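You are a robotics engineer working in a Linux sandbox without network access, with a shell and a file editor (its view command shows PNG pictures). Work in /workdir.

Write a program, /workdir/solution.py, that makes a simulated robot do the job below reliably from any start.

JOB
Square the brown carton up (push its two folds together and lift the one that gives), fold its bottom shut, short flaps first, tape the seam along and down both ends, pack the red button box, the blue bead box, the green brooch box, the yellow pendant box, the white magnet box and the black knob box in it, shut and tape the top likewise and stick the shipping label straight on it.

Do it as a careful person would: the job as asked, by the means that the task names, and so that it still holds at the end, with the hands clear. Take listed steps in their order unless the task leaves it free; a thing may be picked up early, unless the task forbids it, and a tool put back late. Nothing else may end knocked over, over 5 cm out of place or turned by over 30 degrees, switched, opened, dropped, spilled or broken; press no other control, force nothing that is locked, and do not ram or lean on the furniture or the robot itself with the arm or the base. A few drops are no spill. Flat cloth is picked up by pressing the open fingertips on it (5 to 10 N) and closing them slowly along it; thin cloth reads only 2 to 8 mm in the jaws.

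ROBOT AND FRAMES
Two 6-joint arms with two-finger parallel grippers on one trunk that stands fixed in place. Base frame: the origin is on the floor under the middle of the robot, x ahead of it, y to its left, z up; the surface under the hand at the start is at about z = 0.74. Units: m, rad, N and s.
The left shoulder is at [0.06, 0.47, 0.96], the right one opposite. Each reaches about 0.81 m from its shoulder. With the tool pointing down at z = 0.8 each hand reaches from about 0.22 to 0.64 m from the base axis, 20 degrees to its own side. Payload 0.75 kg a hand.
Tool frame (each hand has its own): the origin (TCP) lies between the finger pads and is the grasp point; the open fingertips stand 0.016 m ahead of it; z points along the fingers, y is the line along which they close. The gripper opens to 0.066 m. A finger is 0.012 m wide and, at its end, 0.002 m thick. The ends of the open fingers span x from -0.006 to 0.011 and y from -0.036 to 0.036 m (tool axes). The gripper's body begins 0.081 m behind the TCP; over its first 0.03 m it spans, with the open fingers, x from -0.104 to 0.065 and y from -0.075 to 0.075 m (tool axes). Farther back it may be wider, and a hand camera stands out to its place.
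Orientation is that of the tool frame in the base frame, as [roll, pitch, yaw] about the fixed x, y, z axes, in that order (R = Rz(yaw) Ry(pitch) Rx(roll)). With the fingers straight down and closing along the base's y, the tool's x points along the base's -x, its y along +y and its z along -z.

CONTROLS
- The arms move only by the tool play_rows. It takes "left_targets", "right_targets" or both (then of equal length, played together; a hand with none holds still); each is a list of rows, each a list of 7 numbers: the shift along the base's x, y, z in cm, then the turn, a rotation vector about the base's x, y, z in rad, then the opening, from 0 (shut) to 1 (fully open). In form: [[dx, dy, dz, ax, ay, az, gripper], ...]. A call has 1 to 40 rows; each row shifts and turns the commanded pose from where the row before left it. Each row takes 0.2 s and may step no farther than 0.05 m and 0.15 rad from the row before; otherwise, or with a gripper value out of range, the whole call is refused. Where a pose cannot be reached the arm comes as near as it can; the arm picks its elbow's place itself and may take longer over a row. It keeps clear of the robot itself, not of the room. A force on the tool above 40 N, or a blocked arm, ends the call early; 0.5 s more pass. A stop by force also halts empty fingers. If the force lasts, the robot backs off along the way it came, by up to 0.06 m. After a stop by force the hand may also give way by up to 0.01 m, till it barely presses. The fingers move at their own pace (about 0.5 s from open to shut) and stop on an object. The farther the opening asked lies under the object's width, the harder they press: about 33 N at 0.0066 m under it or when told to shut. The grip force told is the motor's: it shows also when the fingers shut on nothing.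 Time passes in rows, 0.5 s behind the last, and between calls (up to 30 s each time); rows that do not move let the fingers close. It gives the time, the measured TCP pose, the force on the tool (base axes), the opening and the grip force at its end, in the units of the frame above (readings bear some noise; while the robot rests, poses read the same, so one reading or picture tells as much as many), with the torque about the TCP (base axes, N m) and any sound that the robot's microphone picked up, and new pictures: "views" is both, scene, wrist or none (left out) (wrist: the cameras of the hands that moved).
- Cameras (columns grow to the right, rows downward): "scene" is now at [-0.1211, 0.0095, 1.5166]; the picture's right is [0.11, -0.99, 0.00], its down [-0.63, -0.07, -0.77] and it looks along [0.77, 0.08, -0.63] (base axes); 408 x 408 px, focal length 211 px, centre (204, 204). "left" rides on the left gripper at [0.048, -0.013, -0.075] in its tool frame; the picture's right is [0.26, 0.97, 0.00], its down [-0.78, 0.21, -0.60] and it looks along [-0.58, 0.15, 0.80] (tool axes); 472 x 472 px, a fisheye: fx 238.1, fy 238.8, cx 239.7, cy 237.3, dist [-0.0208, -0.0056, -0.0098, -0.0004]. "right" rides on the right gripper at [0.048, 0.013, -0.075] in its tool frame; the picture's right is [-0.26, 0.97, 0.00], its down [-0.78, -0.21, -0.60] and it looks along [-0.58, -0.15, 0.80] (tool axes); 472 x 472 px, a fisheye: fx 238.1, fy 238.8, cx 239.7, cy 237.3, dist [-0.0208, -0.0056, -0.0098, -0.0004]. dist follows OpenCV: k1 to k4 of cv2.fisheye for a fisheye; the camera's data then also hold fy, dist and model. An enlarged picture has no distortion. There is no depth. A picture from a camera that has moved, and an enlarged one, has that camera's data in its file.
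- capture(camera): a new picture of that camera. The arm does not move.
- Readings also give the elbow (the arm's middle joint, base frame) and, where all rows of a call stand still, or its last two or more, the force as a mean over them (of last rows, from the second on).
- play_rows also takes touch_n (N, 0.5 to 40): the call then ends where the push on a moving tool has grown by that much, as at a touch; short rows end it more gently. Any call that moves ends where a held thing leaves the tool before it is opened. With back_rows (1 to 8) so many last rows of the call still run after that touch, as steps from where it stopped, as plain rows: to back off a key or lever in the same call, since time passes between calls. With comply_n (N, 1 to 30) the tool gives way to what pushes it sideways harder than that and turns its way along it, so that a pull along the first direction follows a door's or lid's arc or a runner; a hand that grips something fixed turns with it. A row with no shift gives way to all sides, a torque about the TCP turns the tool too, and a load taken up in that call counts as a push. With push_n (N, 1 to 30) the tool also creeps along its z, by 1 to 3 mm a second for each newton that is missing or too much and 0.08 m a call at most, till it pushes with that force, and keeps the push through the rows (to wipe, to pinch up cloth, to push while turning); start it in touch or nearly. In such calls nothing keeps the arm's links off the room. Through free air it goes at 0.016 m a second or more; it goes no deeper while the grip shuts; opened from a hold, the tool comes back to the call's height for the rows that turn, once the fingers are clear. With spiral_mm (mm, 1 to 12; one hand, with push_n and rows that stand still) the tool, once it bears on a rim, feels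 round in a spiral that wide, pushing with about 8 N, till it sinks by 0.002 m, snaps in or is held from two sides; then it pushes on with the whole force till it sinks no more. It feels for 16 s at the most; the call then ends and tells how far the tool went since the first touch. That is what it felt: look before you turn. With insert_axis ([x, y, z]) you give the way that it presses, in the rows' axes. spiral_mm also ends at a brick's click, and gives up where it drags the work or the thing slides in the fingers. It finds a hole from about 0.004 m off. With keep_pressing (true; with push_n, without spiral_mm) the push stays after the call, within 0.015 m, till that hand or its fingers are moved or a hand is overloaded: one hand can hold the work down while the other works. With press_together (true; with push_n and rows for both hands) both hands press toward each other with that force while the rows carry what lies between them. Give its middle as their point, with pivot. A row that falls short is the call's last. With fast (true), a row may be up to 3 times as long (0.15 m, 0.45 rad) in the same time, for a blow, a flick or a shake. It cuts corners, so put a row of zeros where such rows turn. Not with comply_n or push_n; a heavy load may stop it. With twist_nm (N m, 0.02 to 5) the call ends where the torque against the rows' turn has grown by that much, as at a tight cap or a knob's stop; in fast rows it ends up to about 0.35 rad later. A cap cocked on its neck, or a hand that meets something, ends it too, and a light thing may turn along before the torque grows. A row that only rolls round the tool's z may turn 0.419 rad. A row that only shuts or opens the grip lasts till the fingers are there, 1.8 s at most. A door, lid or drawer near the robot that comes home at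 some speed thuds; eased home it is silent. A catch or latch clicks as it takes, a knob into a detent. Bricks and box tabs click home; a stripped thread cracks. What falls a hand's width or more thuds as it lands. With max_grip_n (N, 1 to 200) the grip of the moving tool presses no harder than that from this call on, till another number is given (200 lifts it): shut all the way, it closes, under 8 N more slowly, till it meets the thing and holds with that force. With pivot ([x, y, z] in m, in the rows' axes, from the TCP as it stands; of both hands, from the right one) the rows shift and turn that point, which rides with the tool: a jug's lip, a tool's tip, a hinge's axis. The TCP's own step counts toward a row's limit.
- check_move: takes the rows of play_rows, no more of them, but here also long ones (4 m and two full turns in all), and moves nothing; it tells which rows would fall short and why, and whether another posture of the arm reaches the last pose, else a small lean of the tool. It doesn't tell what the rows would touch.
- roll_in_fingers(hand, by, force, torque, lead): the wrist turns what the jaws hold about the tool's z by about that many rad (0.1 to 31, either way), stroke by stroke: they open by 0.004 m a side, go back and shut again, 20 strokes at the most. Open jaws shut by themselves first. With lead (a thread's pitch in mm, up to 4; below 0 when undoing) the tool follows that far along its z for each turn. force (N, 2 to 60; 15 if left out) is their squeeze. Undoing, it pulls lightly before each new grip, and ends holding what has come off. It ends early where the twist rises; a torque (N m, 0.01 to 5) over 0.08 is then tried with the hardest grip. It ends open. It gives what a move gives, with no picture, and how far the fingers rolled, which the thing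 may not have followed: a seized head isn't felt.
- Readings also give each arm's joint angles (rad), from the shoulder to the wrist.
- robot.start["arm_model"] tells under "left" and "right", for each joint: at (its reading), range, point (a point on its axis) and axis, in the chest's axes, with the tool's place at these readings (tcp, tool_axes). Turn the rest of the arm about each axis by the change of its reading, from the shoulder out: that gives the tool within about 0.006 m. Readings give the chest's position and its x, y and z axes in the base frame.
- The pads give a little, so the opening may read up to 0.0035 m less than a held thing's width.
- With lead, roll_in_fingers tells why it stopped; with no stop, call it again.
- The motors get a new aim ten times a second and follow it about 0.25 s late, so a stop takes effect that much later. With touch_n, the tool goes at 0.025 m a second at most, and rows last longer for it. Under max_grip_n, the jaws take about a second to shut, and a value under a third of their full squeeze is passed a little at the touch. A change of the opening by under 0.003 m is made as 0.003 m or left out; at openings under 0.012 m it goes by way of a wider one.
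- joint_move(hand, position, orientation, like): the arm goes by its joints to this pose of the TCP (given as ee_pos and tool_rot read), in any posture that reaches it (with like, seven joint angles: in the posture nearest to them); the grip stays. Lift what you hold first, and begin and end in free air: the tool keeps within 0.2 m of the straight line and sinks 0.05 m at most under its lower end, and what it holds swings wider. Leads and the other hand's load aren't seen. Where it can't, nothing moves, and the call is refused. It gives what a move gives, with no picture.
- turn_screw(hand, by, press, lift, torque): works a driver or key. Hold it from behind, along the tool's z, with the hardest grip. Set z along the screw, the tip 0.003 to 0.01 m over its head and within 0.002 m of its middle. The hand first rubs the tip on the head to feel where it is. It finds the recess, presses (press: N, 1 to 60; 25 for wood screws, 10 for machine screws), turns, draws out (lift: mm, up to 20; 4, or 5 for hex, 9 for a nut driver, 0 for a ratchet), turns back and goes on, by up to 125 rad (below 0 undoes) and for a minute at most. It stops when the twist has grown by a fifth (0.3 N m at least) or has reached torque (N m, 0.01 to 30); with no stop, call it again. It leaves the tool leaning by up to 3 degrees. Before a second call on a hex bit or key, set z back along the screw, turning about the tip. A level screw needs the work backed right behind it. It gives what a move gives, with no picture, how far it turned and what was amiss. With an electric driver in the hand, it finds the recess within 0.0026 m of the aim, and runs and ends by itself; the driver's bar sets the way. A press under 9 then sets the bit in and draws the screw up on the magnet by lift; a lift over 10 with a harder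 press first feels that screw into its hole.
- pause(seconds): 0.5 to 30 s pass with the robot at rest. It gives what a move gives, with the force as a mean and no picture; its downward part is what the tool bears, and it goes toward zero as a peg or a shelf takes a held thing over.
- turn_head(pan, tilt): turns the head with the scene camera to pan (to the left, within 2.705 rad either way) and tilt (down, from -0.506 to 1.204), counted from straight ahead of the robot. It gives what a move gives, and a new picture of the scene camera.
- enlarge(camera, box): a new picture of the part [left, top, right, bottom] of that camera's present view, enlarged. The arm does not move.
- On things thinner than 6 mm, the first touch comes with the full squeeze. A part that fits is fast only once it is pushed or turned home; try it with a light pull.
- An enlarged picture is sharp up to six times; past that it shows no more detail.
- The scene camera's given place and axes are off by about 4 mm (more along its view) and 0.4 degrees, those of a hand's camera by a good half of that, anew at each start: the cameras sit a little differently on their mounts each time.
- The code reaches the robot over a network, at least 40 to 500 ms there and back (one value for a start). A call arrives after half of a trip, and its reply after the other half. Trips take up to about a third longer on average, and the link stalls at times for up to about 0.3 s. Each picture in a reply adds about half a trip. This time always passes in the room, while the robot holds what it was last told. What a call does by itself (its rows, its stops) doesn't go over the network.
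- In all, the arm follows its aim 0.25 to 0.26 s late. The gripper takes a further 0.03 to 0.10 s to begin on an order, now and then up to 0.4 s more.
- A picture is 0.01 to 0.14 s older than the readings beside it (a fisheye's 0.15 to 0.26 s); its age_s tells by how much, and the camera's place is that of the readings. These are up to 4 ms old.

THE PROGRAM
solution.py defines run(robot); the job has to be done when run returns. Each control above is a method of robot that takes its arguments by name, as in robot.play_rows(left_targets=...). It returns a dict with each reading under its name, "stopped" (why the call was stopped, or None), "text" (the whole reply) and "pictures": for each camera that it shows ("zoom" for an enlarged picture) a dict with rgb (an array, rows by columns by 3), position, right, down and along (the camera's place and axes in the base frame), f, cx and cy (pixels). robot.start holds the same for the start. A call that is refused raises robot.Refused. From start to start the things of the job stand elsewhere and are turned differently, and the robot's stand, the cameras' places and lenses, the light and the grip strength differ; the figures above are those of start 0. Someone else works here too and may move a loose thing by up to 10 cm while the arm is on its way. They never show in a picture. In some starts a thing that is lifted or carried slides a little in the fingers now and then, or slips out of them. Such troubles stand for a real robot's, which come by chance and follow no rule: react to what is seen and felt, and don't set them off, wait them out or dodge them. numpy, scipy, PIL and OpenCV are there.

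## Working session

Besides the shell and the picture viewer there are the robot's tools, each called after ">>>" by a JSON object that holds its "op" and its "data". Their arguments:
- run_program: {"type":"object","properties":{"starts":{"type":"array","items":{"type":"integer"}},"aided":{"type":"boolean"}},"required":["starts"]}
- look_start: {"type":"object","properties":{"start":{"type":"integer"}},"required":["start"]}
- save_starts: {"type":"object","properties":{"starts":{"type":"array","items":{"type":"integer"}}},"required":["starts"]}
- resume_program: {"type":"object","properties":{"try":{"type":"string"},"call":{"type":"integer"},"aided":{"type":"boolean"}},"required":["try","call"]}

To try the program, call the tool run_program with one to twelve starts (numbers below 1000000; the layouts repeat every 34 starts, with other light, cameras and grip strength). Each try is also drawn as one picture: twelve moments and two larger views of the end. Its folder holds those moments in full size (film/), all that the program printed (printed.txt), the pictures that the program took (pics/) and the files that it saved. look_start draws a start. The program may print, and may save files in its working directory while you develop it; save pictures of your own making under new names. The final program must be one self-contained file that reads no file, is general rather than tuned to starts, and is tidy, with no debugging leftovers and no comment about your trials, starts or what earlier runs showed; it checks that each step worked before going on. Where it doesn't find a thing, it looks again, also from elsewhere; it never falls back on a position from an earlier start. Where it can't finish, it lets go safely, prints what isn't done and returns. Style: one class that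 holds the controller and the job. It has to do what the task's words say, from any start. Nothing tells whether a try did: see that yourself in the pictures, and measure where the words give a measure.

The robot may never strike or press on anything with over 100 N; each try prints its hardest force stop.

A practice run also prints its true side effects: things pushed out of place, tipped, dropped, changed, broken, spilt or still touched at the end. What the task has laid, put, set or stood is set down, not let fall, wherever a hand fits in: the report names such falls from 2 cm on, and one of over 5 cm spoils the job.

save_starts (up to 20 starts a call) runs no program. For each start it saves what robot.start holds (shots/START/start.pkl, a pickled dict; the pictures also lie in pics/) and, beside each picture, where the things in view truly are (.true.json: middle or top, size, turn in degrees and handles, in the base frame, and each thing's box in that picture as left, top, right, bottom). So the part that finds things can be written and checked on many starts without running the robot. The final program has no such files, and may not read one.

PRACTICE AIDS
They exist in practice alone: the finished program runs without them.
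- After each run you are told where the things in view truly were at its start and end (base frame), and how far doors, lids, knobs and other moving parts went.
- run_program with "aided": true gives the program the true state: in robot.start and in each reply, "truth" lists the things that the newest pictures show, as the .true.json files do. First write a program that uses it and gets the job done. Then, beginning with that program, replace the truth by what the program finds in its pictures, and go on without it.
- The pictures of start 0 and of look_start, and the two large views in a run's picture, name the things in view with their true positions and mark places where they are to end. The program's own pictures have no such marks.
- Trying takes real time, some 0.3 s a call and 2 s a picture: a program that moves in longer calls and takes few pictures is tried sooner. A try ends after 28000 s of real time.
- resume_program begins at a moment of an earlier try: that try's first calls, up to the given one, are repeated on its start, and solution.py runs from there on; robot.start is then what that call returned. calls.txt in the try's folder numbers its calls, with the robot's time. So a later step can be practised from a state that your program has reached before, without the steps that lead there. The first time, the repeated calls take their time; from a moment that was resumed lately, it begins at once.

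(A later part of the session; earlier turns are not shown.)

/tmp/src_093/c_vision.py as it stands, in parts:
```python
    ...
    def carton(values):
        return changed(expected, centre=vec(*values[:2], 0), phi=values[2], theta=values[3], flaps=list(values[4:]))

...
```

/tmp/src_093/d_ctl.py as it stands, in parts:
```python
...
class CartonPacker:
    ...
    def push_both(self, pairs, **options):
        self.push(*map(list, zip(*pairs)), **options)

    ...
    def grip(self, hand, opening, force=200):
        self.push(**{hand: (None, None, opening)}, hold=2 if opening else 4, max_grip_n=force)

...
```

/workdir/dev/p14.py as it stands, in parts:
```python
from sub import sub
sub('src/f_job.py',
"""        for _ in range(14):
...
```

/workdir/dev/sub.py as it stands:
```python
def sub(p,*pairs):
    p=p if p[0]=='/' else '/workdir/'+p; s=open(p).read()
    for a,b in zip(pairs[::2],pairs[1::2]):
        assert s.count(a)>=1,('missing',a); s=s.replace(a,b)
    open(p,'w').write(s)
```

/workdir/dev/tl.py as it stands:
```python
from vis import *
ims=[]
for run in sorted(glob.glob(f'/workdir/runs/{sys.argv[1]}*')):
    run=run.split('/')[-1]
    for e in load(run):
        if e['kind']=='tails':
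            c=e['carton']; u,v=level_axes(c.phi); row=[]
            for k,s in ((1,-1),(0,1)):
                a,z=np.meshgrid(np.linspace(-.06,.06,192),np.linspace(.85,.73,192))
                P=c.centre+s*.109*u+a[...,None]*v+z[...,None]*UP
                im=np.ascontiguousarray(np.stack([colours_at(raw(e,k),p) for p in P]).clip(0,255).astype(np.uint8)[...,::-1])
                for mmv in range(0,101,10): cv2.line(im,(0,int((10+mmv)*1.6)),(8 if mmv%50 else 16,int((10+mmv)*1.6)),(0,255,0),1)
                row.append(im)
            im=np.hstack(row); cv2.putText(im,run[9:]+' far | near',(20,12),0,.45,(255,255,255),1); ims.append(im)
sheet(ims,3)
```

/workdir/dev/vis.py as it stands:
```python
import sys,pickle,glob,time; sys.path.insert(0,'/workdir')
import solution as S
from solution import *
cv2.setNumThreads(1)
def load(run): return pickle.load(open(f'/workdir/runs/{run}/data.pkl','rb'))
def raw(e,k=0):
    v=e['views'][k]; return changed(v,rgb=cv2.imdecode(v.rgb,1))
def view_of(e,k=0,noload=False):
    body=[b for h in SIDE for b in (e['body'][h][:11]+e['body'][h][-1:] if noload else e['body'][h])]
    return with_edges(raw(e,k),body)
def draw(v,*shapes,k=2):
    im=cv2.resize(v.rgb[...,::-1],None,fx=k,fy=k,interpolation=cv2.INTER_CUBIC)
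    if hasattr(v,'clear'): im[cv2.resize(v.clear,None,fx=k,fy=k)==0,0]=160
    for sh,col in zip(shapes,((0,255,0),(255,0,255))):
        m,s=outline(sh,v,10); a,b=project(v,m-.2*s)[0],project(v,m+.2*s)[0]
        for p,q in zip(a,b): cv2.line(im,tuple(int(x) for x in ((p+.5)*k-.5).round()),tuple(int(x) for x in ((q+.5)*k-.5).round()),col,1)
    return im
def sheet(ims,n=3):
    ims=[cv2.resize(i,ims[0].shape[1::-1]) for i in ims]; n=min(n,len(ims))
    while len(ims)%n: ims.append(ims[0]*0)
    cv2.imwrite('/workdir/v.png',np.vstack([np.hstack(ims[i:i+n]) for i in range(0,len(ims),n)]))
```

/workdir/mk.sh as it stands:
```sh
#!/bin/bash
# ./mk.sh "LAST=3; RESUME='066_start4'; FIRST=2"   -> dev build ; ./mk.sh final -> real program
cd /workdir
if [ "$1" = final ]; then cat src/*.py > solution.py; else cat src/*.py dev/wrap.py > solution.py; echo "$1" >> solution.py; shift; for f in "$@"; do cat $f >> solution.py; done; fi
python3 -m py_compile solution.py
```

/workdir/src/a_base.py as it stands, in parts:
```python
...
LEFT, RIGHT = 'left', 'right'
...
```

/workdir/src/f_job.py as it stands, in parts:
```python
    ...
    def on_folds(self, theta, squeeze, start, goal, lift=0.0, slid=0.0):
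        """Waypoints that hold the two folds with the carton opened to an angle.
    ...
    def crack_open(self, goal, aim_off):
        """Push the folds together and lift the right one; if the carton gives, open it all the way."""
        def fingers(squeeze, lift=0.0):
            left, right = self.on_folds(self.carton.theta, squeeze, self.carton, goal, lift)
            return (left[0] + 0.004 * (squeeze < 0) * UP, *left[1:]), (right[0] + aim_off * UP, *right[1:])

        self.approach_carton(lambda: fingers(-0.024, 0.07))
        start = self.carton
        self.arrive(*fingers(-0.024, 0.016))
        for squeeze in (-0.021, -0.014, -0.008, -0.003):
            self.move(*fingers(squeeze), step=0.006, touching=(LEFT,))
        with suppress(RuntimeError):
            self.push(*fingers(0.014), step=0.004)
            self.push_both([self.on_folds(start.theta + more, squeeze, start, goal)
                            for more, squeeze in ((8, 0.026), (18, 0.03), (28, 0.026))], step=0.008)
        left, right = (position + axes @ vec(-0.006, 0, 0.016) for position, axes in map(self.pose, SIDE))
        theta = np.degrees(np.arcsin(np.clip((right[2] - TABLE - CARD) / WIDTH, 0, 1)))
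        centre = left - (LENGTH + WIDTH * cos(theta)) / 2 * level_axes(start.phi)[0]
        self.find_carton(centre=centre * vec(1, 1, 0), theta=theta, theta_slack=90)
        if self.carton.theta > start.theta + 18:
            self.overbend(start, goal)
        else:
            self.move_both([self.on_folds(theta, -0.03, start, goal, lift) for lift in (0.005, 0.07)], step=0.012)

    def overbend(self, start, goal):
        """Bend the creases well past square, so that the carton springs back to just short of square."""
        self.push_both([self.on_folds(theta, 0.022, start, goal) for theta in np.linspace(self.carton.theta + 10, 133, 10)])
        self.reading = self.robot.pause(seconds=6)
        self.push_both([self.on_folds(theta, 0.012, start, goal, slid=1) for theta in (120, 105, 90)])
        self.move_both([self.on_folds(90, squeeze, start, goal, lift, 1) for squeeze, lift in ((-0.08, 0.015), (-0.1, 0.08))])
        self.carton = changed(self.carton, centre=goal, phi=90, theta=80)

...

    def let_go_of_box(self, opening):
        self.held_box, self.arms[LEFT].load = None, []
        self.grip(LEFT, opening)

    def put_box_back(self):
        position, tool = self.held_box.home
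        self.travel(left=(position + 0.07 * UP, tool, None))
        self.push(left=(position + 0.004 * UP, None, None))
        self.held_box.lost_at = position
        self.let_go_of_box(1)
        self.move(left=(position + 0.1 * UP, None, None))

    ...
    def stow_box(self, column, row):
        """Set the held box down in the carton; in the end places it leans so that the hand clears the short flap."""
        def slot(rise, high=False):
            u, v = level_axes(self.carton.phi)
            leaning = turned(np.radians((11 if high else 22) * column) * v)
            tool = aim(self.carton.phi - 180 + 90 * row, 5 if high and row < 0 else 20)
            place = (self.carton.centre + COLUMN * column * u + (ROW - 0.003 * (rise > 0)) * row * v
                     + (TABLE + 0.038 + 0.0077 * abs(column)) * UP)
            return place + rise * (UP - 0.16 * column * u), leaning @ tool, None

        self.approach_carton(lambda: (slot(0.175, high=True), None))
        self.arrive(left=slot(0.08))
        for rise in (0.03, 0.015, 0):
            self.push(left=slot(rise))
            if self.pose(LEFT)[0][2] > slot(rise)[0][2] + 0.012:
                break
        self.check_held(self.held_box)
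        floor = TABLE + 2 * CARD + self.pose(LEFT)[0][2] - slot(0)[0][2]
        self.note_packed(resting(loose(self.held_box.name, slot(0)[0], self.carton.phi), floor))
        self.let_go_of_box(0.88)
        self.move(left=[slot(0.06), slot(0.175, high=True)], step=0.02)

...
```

```bash
cd /workdir && cat src/d_ctl.py
```

```text
# ---------------------------------------------------------------- the controller and the job

class CartonPacker:
    """Moves the arms, keeps track of the things and does the job; a step that fails raises RuntimeError."""

    def __init__(self, robot):
        self.robot, self.reading = robot, robot.start
        self.errors = np.zeros(len(ERROR_SPREAD))
        self.drawn = {hand: SimpleNamespace(side=side, shoulder=vec(0.06, 0.47 * side, 0.96))
                      for hand, side in SIDE.items()}
        self.arms = {hand: changed(arm, offset=np.zeros(6), opening=1.0, laden=False, load=[])
                     for hand, arm in self.drawn.items()}
        for hand in SIDE:
            self.take_over(hand)
        self.heard = ''
        self.head = self.spot = self.packing_spot = self.carton = self.label = None
        self.gun = self.gun_home = self.held_gun = self.held_box = None
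        self.boxes, self.packed = [], []

    # ------------------------------------------------------------ moving

    def read_joints(self, hand):
        """Joint angles as read; the pose tells them more finely than their own readings do."""
        coarse = np.array(self.reading[hand + '_joint angles'])[[0, 1, 3, 4, 5, 6]]
        axes = Rotation.from_euler('xyz', self.reading[hand + '_tool_rot']).as_matrix()
        fine = inverse(self.drawn[hand], np.array(self.reading[hand + '_ee_pos']), axes, coarse)
        return coarse if fine is None else fine

    def joints(self, hand):
        return self.read_joints(hand) + self.arms[hand].offset

    def pose(self, hand):
        return forward(self.arms[hand], self.joints(hand))

    def width(self, hand):
        return self.reading[hand + '_grip_width']

    def short_by(self, hand):
        return norm(self.pose(hand)[0] - self.arms[hand].position)

    def inward(self, hand):
        return unit((self.arms[hand].shoulder - self.pose(hand)[0]) * vec(1, 1, 0))

    def take_over(self, hand):
        """Go on from where the hand is, as the robot does at the start and after a stop."""
        arm = self.arms[hand]
        arm.q, arm.drift = self.joints(hand), np.zeros(6)
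        arm.position, arm.axes = forward(arm, arm.q)
        arm.command = command_for(arm, arm.q, arm.drift)

    def play(self, paths, touching=(), **options):
        """Run a list of (joint angles, opening) for each hand. What a hand in free air is left
        short of its goal is added to its next move; a touching hand keeps pressing instead."""
        paths = self.eased(paths)
        for first in range(0, max(map(len, paths.values())), 40):
            rows = {hand + '_targets': [self.next_row(self.arms[hand], *step) for step in path[first:first + 40]]
                    for hand, path in paths.items()}
            self.reading = self.robot.play_rows(**rows, **options)
            self.heard += ' '.join(line for line in self.reading['text'].split('\n') if 'heard' in line)
            if self.reading['stopped']:
                for hand in paths:
                    self.take_over(hand)
                raise RuntimeError(self.reading['stopped'])
        for hand in paths:
            arm = self.arms[hand]
            arm.position, arm.axes = forward(arm, arm.q)
            if hand not in touching:
                arm.q = self.joints(hand)
                arm.command = command_for(arm, arm.q, arm.drift)

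    def eased(self, paths):
        """The paths with more rows wherever a joint would jump, as it does near a straight wrist."""
        joints = {hand: np.array([self.arms[hand].q] + [q for q, _ in path]) for hand, path in paths.items()}
        parts = 1 + (np.abs(np.diff(np.hstack(list(joints.values())), axis=0)).max(1) / 0.25).astype(int)
        return {hand: [(q, path[i][1]) for i, count in enumerate(parts)
                       for q in np.linspace(*joints[hand][i:i + 2], count + 1)[1:]] for hand, path in paths.items()}

    @staticmethod
    def next_row(arm, q, opening):
        arm.drift = np.clip(arm.drift + (q - arm.q) / 0.002, -1, 1)
        arm.q, arm.opening = q, float(np.clip(opening, 0, 1))
        position, axes = command_for(arm, q, arm.drift)
        shift, turn = position - arm.command[0], turn_of(axes @ arm.command[1].T)
        shift, turn = shift / max(1, norm(shift) / 0.0495), turn / max(1, norm(turn) / 0.148)
        arm.command = arm.command[0] + shift, turned(turn) @ arm.command[1]
        return [*map(float, 100 * shift), *map(float, turn), arm.opening]

    def move(self, left=None, right=None, step=0.025, turn=0.09, hold=0, touching=(), **options):
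        """Move the hands in step along straight lines, each to one waypoint or through a list of them."""
        routes = listed(left, right)
        last = {hand: (arm.position, arm.axes, arm.opening) for hand, arm in self.arms.items()}
        paths = {hand: [(self.arms[hand].q, None)] for hand in routes}
        for i in range(max(map(len, routes.values()))):
            goals = {hand: [old if new is None else new for new, old in zip(route[min(i, len(route) - 1)], last[hand])]
                     for hand, route in routes.items()}
            legs = {hand: (goal[0] - last[hand][0], turn_of(goal[1] @ last[hand][1].T), goal[2] - last[hand][2])
                    for hand, goal in goals.items()}
            count = max(int(max(norm(shift) / step, norm(swing) / turn)) + 1 for shift, swing, _ in legs.values())
            for (hand, (shift, swing, widening)), t in product(legs.items(), np.arange(1, count + 1) / count):
                position, axes, opening = last[hand]
                q = inverse(self.arms[hand], position + t * shift, turned(t * swing) @ axes, paths[hand][-1][0])
                if not in_range(q):
                    raise RuntimeError(f'the {hand} hand cannot reach {goals[hand][0].round(2)}')
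                paths[hand].append((q, opening + t * widening))
            last = goals
        self.play({hand: path[1:] + hold * path[-1:] for hand, path in paths.items()}, touching, **options)

    def push(self, left=None, right=None, step=0.012, **options):
        self.move(left, right, step=step, touching=tuple(SIDE), **options)

    def move_both(self, pairs, **options):
        self.move(*map(list, zip(*pairs)), **options)

    def push_both(self, pairs, **options):
        self.push(*map(list, zip(*pairs)), **options)

    def arrive(self, left=None, right=None, **options):
        """Move through free air, then take up what the hands are left short."""
        self.move(left, right, **options)
        short = {hand: (None, None, None) for hand in listed(left, right) if self.short_by(hand) > 0.002}
        if short:
            self.move(**short, hold=1)

    def grip(self, hand, opening, force=200):
        self.push(**{hand: (None, None, opening)}, hold=2 if opening else 4, max_grip_n=force)

    def withdraw(self, hand, opening, distance=0.07):
        """Let go and draw back along the fingers."""
        arm = self.arms[hand]
        self.grip(hand, opening)
        self.move(**{hand: (arm.position - distance * arm.axes[:, 2], None, None)})

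    def things(self, but=None):
        """The loose things that are known to lie about; the packed boxes go with the carton."""
        packed = [placed_thing(box, self.carton.centre, self.carton.phi) for box in self.packed]
        return [thing for thing in (*packed, *self.boxes, self.label, None if self.held_gun else self.gun)
                if thing and thing is not but and thing is not self.held_box and thing.lost_at is None]

    def obstacles(self, but=None):
        return sum(map(blocks_of, self.things(but)), ROOM + (carton_blocks(self.carton) if self.carton else []))

    def room_at(self, postures, obstacles):
        """How far the arms named are from the things and from the other arm at these joint angles."""
        bodies = {hand: arm_blocks(arm, postures.get(hand, arm.q), arm.opening, arm.load)
                  for hand, arm in self.arms.items()}
        return min(clearance(skin(bodies[hand]), obstacles + bodies[RIGHT if hand == LEFT else LEFT])
                   for hand in postures)

    def joint_line(self, stops):
        """Postures, one for each row, on straight lines between postures."""
        for a, b in zip(stops, stops[1:]):
            poses = [[forward(self.arms[hand], q) for q in np.linspace(a[hand], b[hand], 9)] for hand in a]
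            count = 1 + int(8 * max(max(norm(m[0] - n[0]) / 0.04, norm(turn_of(m[1] @ n[1].T)) / 0.135)
                                    for line in poses for m, n in zip(line, line[1:])))
            for t in np.arange(1, count + 1) / count:
                yield {hand: a[hand] + t * (b[hand] - a[hand]) for hand in a}

    def clear_route(self, first, goals):
        """The most direct of a few routes from postures to waypoints that keeps clear of everything."""
        def postures(poses, lift=0.0, aside=0.0):
            return {hand: inverse(self.arms[hand], pose[0] + vec(0, aside * SIDE[hand], lift), pose[1])
                    for hand, pose in poses.items()}

        starts = {hand: forward(self.arms[hand], q) for hand, q in first.items()}
        final, obstacles = postures(goals), self.obstacles()
        if not all(map(in_range, final.values())):
            raise RuntimeError('a hand cannot reach its place')
        wanted = 0.9 * min(0.025, self.room_at(first, obstacles), self.room_at(final, obstacles))
        detours, routes = [[]], []
        for way in ((0.05,), (0.1,), (0.05, 0.08), (0.16,), (0.12, 0.1)):
            out, back = postures(starts, *way), postures(goals, *way)
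            detours += [[back], [out], [out, back]]
        for detour in detours:
            if all(in_range(q) for stop in detour for q in stop.values()):
                route = list(self.joint_line([first, *detour, final]))
                rooms = np.minimum([self.room_at(stop, obstacles) for stop in route], 0.025)
                if rooms.min() >= max(wanted, 0.012):
                    return route
                routes.append((((0.025 - rooms) ** 2).sum(), route))
        return min(routes, key=lambda entry: entry[0])[1]

    def travel(self, left=None, right=None):
        """Move the hands by their joints and round obstacles, each to a waypoint or through a list of them."""
        routes = listed(left, right)
        stop, paths = {hand: self.arms[hand].q for hand in routes}, {hand: [] for hand in routes}
        for waypoints in zip(*routes.values()):
            for stop in self.clear_route(stop, dict(zip(routes, waypoints))):
                for hand, (_, _, opening) in zip(routes, waypoints):
                    paths[hand].append((stop[hand], self.arms[hand].opening if opening is None else opening))
        self.play(paths)

    def ease_at(self, hand, position, axes):
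        """1 for a pose well away from the joints' ends, full stretch and a straight wrist; down to 0."""
        q = inverse(self.arms[hand], position, axes)
        if not in_range(q):
            return 0
        return min(1, q[4] / 0.35, (q[2] - 0.5) / 0.3, *(q - JOINT_LOW) / 0.15, *(JOINT_HIGH - q) / 0.15)

    def fitness(self, hand, waypoint, obstacles, room=0.006):
        """1 for a waypoint that the arm reaches at ease with so much room round the gripper; down to 0."""
        position, axes, opening = waypoint
        ease = self.ease_at(hand, position, axes)
        return ease and np.clip(gap_between(placed(hand_blocks(opening), position, axes), obstacles) / room, 0, ease)

    def step_aside(self, *hands):
        """Take hands to the sides of the carton, out of the way of the view on it."""
        self.wait_at({hand: (vec(0.38, 0.02 + 0.27 * SIDE[hand], 1.02), aim(-60 * SIDE[hand], 20), None) for hand in hands})

    def park(self, *hands):
        """Take hands off the table, out of the way of the view on all of it."""
        self.wait_at({hand: (vec(0.22, 0.56 * SIDE[hand], 1.03), aim(20 * SIDE[hand], 0), None) for hand in hands})

    def wait_at(self, places):
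        if self.held_gun and RIGHT in places:
            places[RIGHT] = self.gun_swing()[1]
        self.travel(**places)

    # ------------------------------------------------------------ looking

    def scene_view(self, point, radius):
        """An enlarged picture of what lies within a radius of a point."""
        size = len(self.head.rgb)
        half = int(min(radius / norm(point - self.head.position) * self.head.focal[0], size / 2))
        column, row = np.clip(project(self.head, point)[0], half, size - half).astype(int).tolist()
        reply = self.robot.enlarge(camera='scene', box=[column - half, row - half, column + half, row + half])
        return true_scene_view(as_view(reply['pictures']['zoom']), self.errors)

    def hand_view(self, hand):
        self.reading = self.robot.pause(seconds=0.5)
        view = as_view(self.robot.capture(camera=hand)['pictures'][hand])
        return true_hand_view(changed(view, hand=hand, arm=self.drawn[hand], q=self.read_joints(hand)), self.errors)

    def calibrate(self):
        self.park(LEFT, RIGHT)
        self.head = as_view(self.robot.turn_head(pan=0, tilt=0.85)['pictures']['scene'])
        hand_views = []
        for rise in (0.0, 0.015):
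            tiles = [self.scene_view(vec(0.46, y, TABLE), 0.2) for y in (0.42, 0.14, -0.14, -0.42)]
            for x, left_y, right_y, z, heading, lean, roll in SURVEY_POSES:
                self.travel((vec(x, left_y, z + rise), aim(heading, lean, roll), 1),
                            (vec(x, right_y, z + rise), aim(-heading, lean, -roll), 1))
                hand_views += [self.hand_view(hand) for hand in SIDE]
            self.park(LEFT, RIGHT)
            errors, marks = find_errors(tiles, hand_views)
            if np.all((marks.reshape(-1, 2) >= 15).sum(0) >= 6):
                break
        else:
            raise RuntimeError('the cameras do not agree on the table')
        self.errors = errors
        for hand, arm in self.arms.items():
            own = errors[ARM_ERRORS[hand]]
            arm.offset, arm.shoulder, arm.q = own[:6], arm.shoulder + own[6:9], arm.q + own[:6]
            arm.position, arm.axes = forward(arm, arm.q)
            arm.command = command_for(arm, arm.q, arm.drift)
```

```bash
cd /workdir && cat src/e_look.py; cat dev/sub.py
```

```text
    def scene_look(self, point, radius):
        arms = [part for hand, arm in self.arms.items()
                for part in arm_blocks(arm, self.joints(hand), self.width(hand) / FULL_OPENING, arm.load)]
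        return with_edges(self.scene_view(point, radius), arms)

    def hand_look(self, hand):
        return with_edges(self.hand_view(hand), placed(hand_blocks(self.width(hand) / FULL_OPENING), *self.pose(hand)))

    def looks_for(self, thing, hand, slack, close):
        """One view after another in which to seek a thing, each with how far to search."""
        if close:
            yield (self.scene_look(thing.centre, 0.15) if thing.name == LABEL
                   else behind(self.hand_look(hand), [carton_shape(self.carton)])), 0.02
            self.park(hand)
        yield self.scene_look(thing.centre, 1.3 * slack + 0.05), slack
        self.park(LEFT, RIGHT)
        yield self.scene_look(thing.centre, 0.36), 0.3
        aside = SIDE[hand] * np.clip(SIDE[hand] * thing.centre[1], 0.15, 0.55)
        self.travel(**{hand: (vec(0.4, aside, 1.0), aim(0, 10), None)})
        yield self.hand_look(hand), 0.2

    def find(self, thing, hand, slack=0.13, close=False):
        """Bring the place of a box, the gun or the label up to date; the hand may be close to it already."""
        for view, reach in self.looks_for(thing, hand, slack, close):
            found = fit_loose(view, thing, reach)
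            if found:
                vars(thing).update(vars(found))
                return thing
        raise RuntimeError(f'the {thing.name} cannot be found')

    def find_fallen(self, thing, hand):
        """Seek a thing that has got away: under where that was felt, by the carton and where it lay before.

        It may have knocked the boxes on the board about, so those are looked up first."""
        places = [place * vec(1, 1, 0) + BOARD * UP for place in (thing.lost_at, self.carton.centre, thing.centre)]
        middle, slack = (places[0] + places[2]) / 2, norm(places[0] - places[2]) / 2 + 0.2
        self.park(LEFT, RIGHT)
        for box in (box for box in self.boxes if box.lost_at is None):
            vars(box).update(vars(fit_loose(self.scene_look(box.centre, 0.2), box, 0.11) or box))
        obstacles, known = self.obstacles(), [carton_shape(self.carton), *map(loose_shape, self.things())]
        looks = [(behind(self.scene_look(middle, slack + 0.05), known), middle, slack)]
        for place, enough in zip(places, (30, 20, 8)):
            heading = heading_of(place - self.arms[hand].shoulder)
            for roll in (110, -110):
                tools = [aim(heading + aside, lean, roll) for lean, aside in product((15, 30, 45), (0, 30, -30))]
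                self.travel(**{hand: max(((place - back * tool[:, 2], tool, 1) for tool, back in product(tools, (0.21, 0.28))),
                                         key=lambda waypoint: self.fitness(hand, waypoint, obstacles, 0.02))})
                looks.append((behind(self.hand_look(hand), known), place, 0.15))
            found = fit_fallen(looks, thing, obstacles)
            if found.quality > enough:
                return vars(thing).update(vars(found), lost_at=None)
        raise RuntimeError(f'the {thing.name} has slipped out and cannot be found')

    def approach(self, thing, hand, waypoint):
        """Travel to waypoint(), which goes by a thing's place, again if the thing is moved meanwhile."""
        for _ in range(4):
            before = changed(thing)
            self.travel(**{hand: waypoint()})
            if same_place(self.find(thing, hand, close=True), before):
                if norm(self.arms[hand].position - waypoint()[0]) > 0.02:
                    self.travel(**{hand: waypoint()})
                return
        raise RuntimeError(f'the {thing.name} does not stay put')

    def find_carton(self, slack=0.02, theta_slack=0, flap_slack=0, **expected):
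        """Look for the carton where and as it is expected, and farther off if that fits poorly."""
        self.carton = changed(self.carton, **expected)
        view = self.scene_look(self.carton.centre + 0.82 * UP, 0.25)
        fits = [fit_carton(view, self.carton, slack, theta_slack, flap_slack)]
        if fits[0].quality < 0.2:
            fits.append(fit_carton(view, self.carton, 0.13, theta_slack, flap_slack))
        if not self.accept_carton(fits):
            raise RuntimeError('the carton is not as expected')

    def accept_carton(self, fits):
        best = max(fits, key=lambda fit: fit.quality)
        if best.quality > 0.13:
            self.carton = best
        return self.carton is best

    def seek_carton(self, *guesses):
        """Look all round for a carton like one of the guesses, if need be from the hands too."""
        for hand in (None, LEFT, RIGHT):
            if hand:
                self.step_aside(hand)
            view = self.hand_look(hand) if hand else self.scene_look(guesses[0].centre + 0.8 * UP, 0.3)
            fits = []
            for guess in guesses:
                loose, lying = min(guess.flaps) < 90, guess.stance == LYING
                skew = {LYING: 90, INVERTED: 30, UPRIGHT: 0}[guess.stance]
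                fits.append(fit_carton(view, guess, 0.15, loose * skew, 50 * (loose and not lying)))
            if self.accept_carton(fits):
                return
        raise RuntimeError('the carton cannot be found')

    def approach_carton(self, waypoints):
        """Travel to waypoints(), which go by the carton's place, again if it is moved meanwhile."""
        for _ in range(3):
            self.travel(*waypoints())
            before = self.carton
            self.find_carton()
            if same_place(self.carton, before):
                return
        raise RuntimeError('the carton does not stay put')

    def find_held_gun(self):
        for _ in range(2):
            held = fit_held_gun(with_edges(self.hand_view(RIGHT), []), *self.pose(RIGHT))
            if held:
                return self.note_held_gun(held)
        raise RuntimeError('the tape gun does not show in the hand')

    def survey(self):
        def sought(name, hand, *place):
            return self.find(loose(name, vec(*place)), hand, 0.21)

        self.boxes = [sought(name, LEFT, 0.44, 0.39, BOARD + BOX_HALF[2]) for name in BOXES]
        self.gun = sought(GUN, RIGHT, 0.45, -0.28, BOARD + GUN_HALF_HEIGHT)
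        self.label = sought(LABEL, RIGHT, 0.45, -0.42, FEEDER)
        self.seek_carton(SimpleNamespace(stance=LYING, centre=vec(0.44, 0.02, 0), phi=90, theta=FLAT, flaps=[0] * 4))

    def tape_is_on(self):
        """Whether the seam and the near end show the tape's colour, which has less blue than the card's."""
        path = ([(along, 0) for along in np.linspace(-0.095, 0.105, 30)]
                + [(0.109, height) for height in np.linspace(-0.004, -0.026, 8)])
        colours = colours_at(self.scene_view(self.on_top(0, 0, -0.02), 0.16), np.array(
            [[self.on_top(along, aside, height) for aside in (-0.055, 0.055, -0.006, 0, 0.006)] for along, height in path]))
        blue = colours[..., 2] / colours[..., 0]
        return (blue[:, 2:].mean(1) > 0.82 * blue[:, :2].mean(1)).sum() <= 2

def sub(p,*pairs):
    p=p if p[0]=='/' else '/workdir/'+p; s=open(p).read()
    for a,b in zip(pairs[::2],pairs[1::2]):
        assert s.count(a)>=1,('missing',a); s=s.replace(a,b)
    open(p,'w').write(s)
```

```bash
cd /workdir && cp -r src /tmp/src_095 && cat > dev/p15.py <<'EOF'
from sub import sub
sub('src/f_job.py',
"""    def let_go_of_box(self, opening):
        self.held_box, self.arms[LEFT].load = None, []
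        self.grip(LEFT, opening)
""","""    def let_go_of_box(self):
        self.held_box, self.arms[LEFT].load = None, []
        self.grip(LEFT, 1)
""",
"self.let_go_of_box(1)","self.let_go_of_box()",
"self.let_go_of_box(0.88)","self.let_go_of_box()",
"""        self.push_both([self.on_folds(theta, 0.022, start, goal) for theta in np.linspace(self.carton.theta + 10, 133, 10)])
""","""        with suppress(RuntimeError):
            self.push_both([self.on_folds(theta, 0.022, start, goal)
                            for theta in np.linspace(self.carton.theta + 10, 133, 10)])
""")
EOF
cd dev && python3 p15.py && cd .. && ./mk.sh "LIMIT=7200" && (cd dev; python3 tl.py 095) && cat dev/wrap.py | head -120
```

```text
# ================================================================ dev wrapper
import os, pickle, sys, time, faulthandler, traceback
np.set_printoptions(precision=3, suppress=True, linewidth=160)
MOCK = os.getcwd().startswith('/tmp/mock')
def mm(a): return np.round(np.asarray(a) * 1000).astype(int)
def caller():
    f = sys._getframe(2); skip = ('play', 'move', 'push', 'move_both', 'push_both', 'arrive', 'travel', 'grip', 'withdraw', 'roll', '<lambda>', 'approach_carton', 'approach', 'find_carton', 'note', 'log_carton', 'seek_carton', 'wait_at', 'find', 'looks_for')
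    first = f.f_code.co_name
    while f.f_code.co_name in skip: first = f.f_code.co_name; f = f.f_back
    return f'{f.f_code.co_name}:{f.f_lineno}/{first}'


_adjust = adjust_errors
def adjust_errors(tiles, views, errors, reach, tol):
    e, m = _adjust(tiles, views, errors, reach, tol)
    if reach < 10:
        pickle.dump((tiles, views, e), open('cal.pkl', 'wb')); print('t0 MARKS', m[::2], m[1::2], file=open('marks.txt', 'a'))
        if FORCE_CAL: m = m + 99
    return e, m


class Dev(CartonPacker):
    def __init__(s, robot):
        s.count = 0; s.T = {}; s.data = []; s.ims = []; s.log = open('log.txt', 'w'); s.stance = LYING
        class Spy:
            Refused = robot.Refused; start = robot.start
            def __getattr__(_, n):
                def call(**k):
                    r = getattr(robot, n)(**k); s.count += 1
                    for t in r.get('truth') or []:
                        if r.get('pictures'): s.T[t['name'].replace('brown carton ', '')] = {**t, 't': s.reading['time_s'], 'n': s.count}
                    return r
                return call
        super().__init__(Spy())

    def say(s, *a, loud=False):
        line = f"t{s.reading['time_s']:.0f} " + ' '.join(map(str, a)); print(line, file=s.log, flush=True)
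        if loud: print(line)

    def play(s, paths, touching=(), **k):
        goal = {h: forward(s.arms[h], p[-1][0]) for h, p in paths.items()}
        try: super().play(paths, touching, **k)
        finally:
            r = s.reading; o = [caller()]
            for h in paths:
                p, R = s.pose(h); o.append(f"{h[0]}{mm(p)} e{mm(p - goal[h][0])} F{np.round(r[h + '_ft_force']).astype(int)}" + (f" w{s.width(h) * 1000:.1f}" if s.arms[h].opening < .99 else ''))
            if s.held_gun and RIGHT in paths and s.carton.stance != LYING: o.append(f'roller{mm(s.roller_place())} q5 {s.joints(RIGHT)[4]:.2f}')
            o += [l[:70] for l in r['text'].split('\n') if 'heard' in l]
            s.say(*o)
            if r['stopped']: s.say('STOP', o[0], r['stopped'][:150], loud=True)

    def roller_place(self):
        """Where the roller is: along the seam, beside it and over the carton's top."""
        position, tool = self.pose(RIGHT)
        roller = position + tool @ (self.held_gun.origin + self.held_gun.axes @ GUN_ROLLER)
        return (roller - self.on_top(0, 0, 0)) @ np.c_[(*level_axes(self.carton.phi), UP)]

    def true_carton(s, c):
        T = {n: t for n, t in s.T.items() if 'wall' in n or 'flap' in n or n == 'brown carton'}
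        if MOCK or not T: return c
        last = max(t['n'] for t in T.values()); now = {n: t for n, t in T.items() if t['n'] == last}
        wall = max((t for n, t in T.items() if 'wall' in n), key=lambda x: x['n'])
        theta = 180 - wall['now'] if 'back' in wall['name'] else wall['now']; b = wall['axis'][2]
        stance = LYING if abs(b) < .5 else INVERTED if b > 0 else UPRIGHT
        if wall['n'] != last: stance = c.stance
        sides = ('back', 'left', 'front', 'right') if stance == UPRIGHT else ('front', 'left', 'back', 'right')
        names = ['brown carton' if n == 'front' else n + ' wall' for n in sides] + [f'{n} {e} flap' for e in (('top', 'bottom') if stance == UPRIGHT else ('bottom', 'top')) for n in sides]
        m = SimpleNamespace(stance=stance, centre=np.zeros(3), phi=0, theta=180 - theta if stance == UPRIGHT else theta, flaps=[now[n]['now'] if n in now else f for n, f in zip(names[4:8], c.flaps)], seen=[n in now for n in names[4:8]])
        A, B = [], []
        for n, (ce, ax, h) in zip(names, carton_blocks(m)):
            if n in now:
                if 'flap' in n: A.append(ce - h[1] * ax[:, 1]); B.append(now[n]['pivot'])
                if 'flap' not in n or n in names[4:8] or stance == LYING: A.append(ce); B.append(now[n]['centre'])
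        A, B = np.array(A), np.array(B)
        if len(A) < 3: return changed(c, tilt=-1, age=99)
        za, zb = A[:, 0] + 1j * A[:, 1], B[:, 0] + 1j * B[:, 1]
        phi = np.degrees(np.angle(np.vdot(za - za.mean(), zb - zb.mean()))); d = B - A @ rot_z(phi).T; centre = d.mean(0) * vec(1, 1, 0)
        return changed(m, centre=centre, phi=c.phi + wrap(phi - c.phi), tilt=mm(np.abs(d - centre).max(0)), age=s.reading['time_s'] - max(t['t'] for t in T.values()))

    def true_thing(s, name, period):
        t = s.T[name]; return SimpleNamespace(centre=np.array(t['centre']), phi=wrap(t['yaw'] + (90 if 'label' in name else 0), period), tilt=t['tilt'])

    def true_held(s):
        t = s.T['red tape gun']; p, R = s.pose(RIGHT); a = (np.array(t['centre']) - p) @ R; d = a - (np.array(t['handles'][0]) - p) @ R
        beta = np.degrees(np.arctan2(d[2], d[0])); return SimpleNamespace(origin=a, axes=rot_y(-beta) @ np.diag([1., -1, -1]), beta=beta, twist=np.degrees(np.arcsin(d[1] / norm(d))) + 10.25)

    def note(s, kind, views, prior, truth, **more):
        if MOCK: return
        body = {h: arm_blocks(a, s.joints(h), s.width(h) / .066, a.load) for h, a in s.arms.items()}
        s.data.append(dict(kind=kind, tag=caller(), t=s.reading['time_s'], prior=prior, truth=truth, body=body, poses={h: s.pose(h) for h in SIDE}, boxes=[changed(b) for b in s.things()], carton=s.carton,
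                           views=[changed(v, rgb=cv2.imencode('.jpg', v.rgb, [cv2.IMWRITE_JPEG_QUALITY, 98, cv2.IMWRITE_JPEG_SAMPLING_FACTOR, cv2.IMWRITE_JPEG_SAMPLING_FACTOR_444])[1]) for v in views], **more))

    @staticmethod
    def show(c): return f"{c.stance[:3]} {mm(c.centre[:2])} phi{c.phi:.0f} th{c.theta:.0f} f{np.round(c.flaps).astype(int)}" + (f' tilt{c.tilt} age{c.age:.0f}' if hasattr(c, 'tilt') else '')

    def state(s): return {k: v for k, v in vars(s).items() if k not in ('robot', 'reading', 'data', 'ims', 'log', 'last')}


class Own(Dev):
    """own perception; the truth, if any, is only logged"""
    def scene_view(s, *a): s.last = super().scene_view(*a); return s.last
    def hand_view(s, *a): s.last = super().hand_view(*a); return s.last
    def log_carton(s, prior, slack):
        t = s.true_carton(s.carton); c = s.carton; s.note('carton', [s.last], prior, t, slack=slack, found=c)
        s.say('  LOOK', caller(), s.show(c), f"q{getattr(c, 'quality', 0):.2f} off", mm(c.centre - prior.centre)[:2],
              *([f'err{mm(c.centre - t.centre)[:2]} {c.phi - t.phi:.0f} {c.theta - t.theta:.0f} {t.stance[:3]} tf{np.round(t.flaps).astype(int)} tilt{t.tilt}'] if hasattr(t, 'seen') else []))
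    def find_carton(s, slack=0.02, theta_slack=0, flap_slack=0, **expected):
        prior = changed(s.carton, **expected)
        try: super().find_carton(slack, theta_slack, flap_slack, **expected)
        finally: s.log_carton(prior, (slack, theta_slack, flap_slack))
    def seek_carton(s, *g):
        try: super().seek_carton(*g)
        finally: s.carton and s.log_carton(g[0], (.15, 90, 50))
    def looks_for(s, thing, *a):
        for k, (v, r) in enumerate(super().looks_for(thing, *a)):
            n = 'red tape gun' if thing.name == GUN else thing.name
            s.note(thing.name, [s.last], changed(thing), s.true_thing(n, 360) if n in s.T else None, slack=r)
            if k: s.say('AGAIN', thing.name, k, loud=True)
```

View /workdir/v.png

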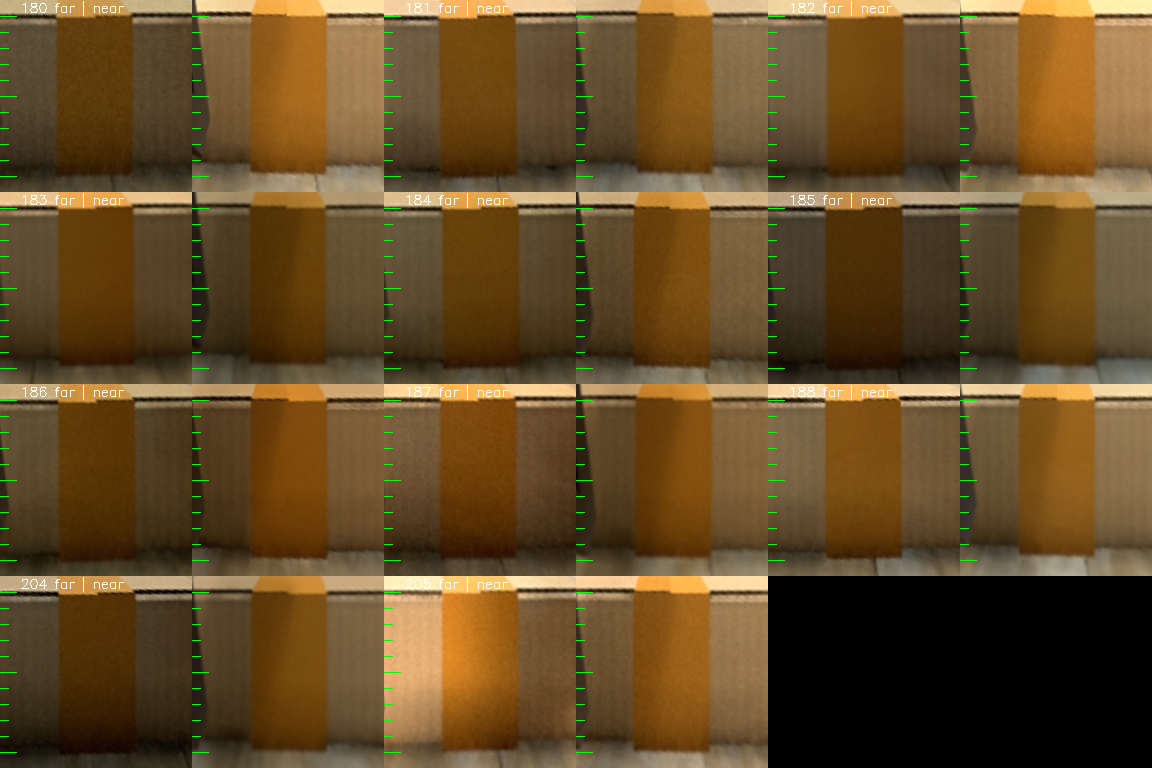

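```bash
cd /workdir && cat dev/tl.py dev/x4.py; sed -n 120,200p dev/wrap.py
```

```text
from vis import *
ims=[]
for run in sorted(glob.glob(f'/workdir/runs/{sys.argv[1]}*')):
    run=run.split('/')[-1]
    for e in load(run):
        if e['kind']=='tails':
            c=e['carton']; u,v=level_axes(c.phi); row=[]
            for k,s in ((1,-1),(0,1)):
                a,z=np.meshgrid(np.linspace(-.06,.06,192),np.linspace(.85,.73,192))
                P=c.centre+s*.109*u+a[...,None]*v+z[...,None]*UP
                im=np.ascontiguousarray(np.stack([colours_at(raw(e,k),p) for p in P]).clip(0,255).astype(np.uint8)[...,::-1])
                for mmv in range(0,101,10): cv2.line(im,(0,int((10+mmv)*1.6)),(8 if mmv%50 else 16,int((10+mmv)*1.6)),(0,255,0),1)
                row.append(im)
            im=np.hstack(row); cv2.putText(im,run[9:]+' far | near',(20,12),0,.45,(255,255,255),1); ims.append(im)
sheet(ims,3)
class Tails(Own):
    """at the end, looks at both end walls"""
    def dab_label(s):
        super().dab_label(); s.say('DONE', loud=True)
        with suppress(RuntimeError):
            s.shift_carton(s.spot, 90)
            s.travel(*[(s.carton.centre + vec(0, k * 0.2, 0.85), aim(-90 * k, 25), 1) for k in (1, -1)])
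            s.note('tails', [s.hand_view(h) for h in SIDE] + [s.scene_view(s.on_top(0, 0, 0), .15)], s.carton, None)
            if k: s.say('AGAIN', thing.name, k, loud=True)
            yield v, r
    def find(s, thing, *a, **k):
        p = changed(thing); super().find(thing, *a, **k); t = s.data[-1]['truth']
        s.say('  LOOK', thing.name, mm(thing.centre), f'{thing.phi:.0f} q{thing.quality:.2f}', *(['off', mm(thing.centre - p.centre)] if k else []), *(['err', mm(thing.centre - t.centre)] if t else [])); return thing
    def find_fallen(s, thing, hand):
        global fit_fallen
        real = fit_fallen
        def spy(looks, th, others):
            t0 = time.process_time(); f = real(looks, th, others); n = 'red tape gun' if th.name == GUN else th.name
            t = s.T.get(n); t = t if t and s.count - t['n'] < 9 else None
            s.note('fallen', [changed(v, edges=None) for v, _, _ in looks], changed(th), t, where=[l[1:] for l in looks], others=others, found=f)
            s.say('FALLEN', th.name[:8], *([mm(f.centre), f'phi{f.phi:.0f} up{axes_of(f)[2].round(1)} q{f.quality:.0f}'] if f else ['none']), *(['true', mm(t['centre']), t['tilt']] if t else []), f'cpu{time.process_time() - t0:.0f}')
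            return f
        fit_fallen = spy
        try: super().find_fallen(thing, hand)
        finally: fit_fallen = real
    def plan_regrip(s):
        p = super().plan_regrip()
        s.say('  PLAN', *([mm(p[0][0]), p[0][1][:, 2].round(2), '->', p[1][1][:, 2].round(2), round(p[2].phi), p[2].rest[2].round(1)] if p else ['none'])); return p
    def find_held_gun(s):
        was = s.held_gun
        try: super().find_held_gun()
        finally: s.note('held', [s.last], was, None)
        h = s.held_gun; s.say('  HELD', s.reading['right_grasp_force'], mm(h.origin), f'beta {np.degrees(np.arcsin(h.axes[2, 0])):.1f}')
    def tape_is_on(s):
        ok = super().tape_is_on(); s.note('tape', [s.last], s.carton, s.carton); s.say('  TAPE', ok); return ok
    def lay_label(s):
        global fit_held_label
        real = fit_held_label
        def spy(v, *a):
            t = real(v, *a); s.note('hanging', [v], a, None); s.say('ASKEW', round(t, 1)); return t
        fit_held_label = spy
        try: super().lay_label()
        finally: fit_held_label = real
    def label_on_top(s):
        try: t = super().label_on_top()
        finally: s.note('stuck', [s.last], s.carton, None)
        s.say('LABEL', mm((t.centre - s.on_top(0, 0, 0)) @ np.c_[level_axes(s.carton.phi)]), round(wrap(t.phi - s.carton.phi, 180), 1)); return t
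    def free_hands(s):
        e = sys.exc_info()[1]; s.say('RETRY', str(e)[:90], [f'{f.name}:{f.lineno}' for f in traceback.extract_tb(e.__traceback__)][1:3], loud=True)
        if s.carton: s.note('fail', [s.scene_view(s.carton.centre + .85 * UP, .3)], None, None)
        if TRIES > 1: super().free_hands()


def idle(): pass


def run(robot):
    faulthandler.dump_traceback_later(LIMIT, exit=True, file=open('hang.txt', 'w'))
    s = globals()[CLASS](robot); t0 = time.time(); k = 0
    if RESUME: vars(s).update(pickle.load(open(f'/workdir/runs/{RESUME}/state{FIRST}.pkl', 'rb')))
    for t in s.T.values(): t.setdefault('n', -1)
    try:
        for k, action in list(enumerate(b for _, actions in s.steps() for a in actions for b in [idle] * (a.__name__ == 'shut_end') + [a]))[FIRST:LAST]:
            pickle.dump(s.state(), open(f'state{k}.pkl', 'wb')); s.say('==', k, action.__name__, f'real {time.time() - t0:.0f}')
            s.attempt(action, tries=TRIES)
        pickle.dump(s.state(), open(f'state{k + 1}.pkl', 'wb')); s.say('END', s.show(s.true_carton(s.carton)), f'real {time.time() - t0:.0f}', loud=True)
    except Exception as e:
        s.say('FAILED', k, repr(e)[:200], [f'{f.name}:{f.lineno}' for f in traceback.extract_tb(e.__traceback__)][2:6], s.carton and s.show(s.true_carton(s.carton)), loud=True)
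        if MOCK: print('FAILED', k, repr(e)[:200], [f'{f.name}:{f.lineno}' for f in traceback.extract_tb(e.__traceback__)][2:], file=sys.stderr)
    finally:
        faulthandler.cancel_dump_traceback_later(); pickle.dump(s.data, open('data.pkl', 'wb'))


FORCE_CAL = False
LIMIT, CLASS, RESUME, FIRST, LAST, TRIES = 3600, 'Own', None, 0, 99, 6
```

```bash
cd /workdir && ./mk.sh "LIMIT=7200; LAST=19"
```

```text
(no output)
```

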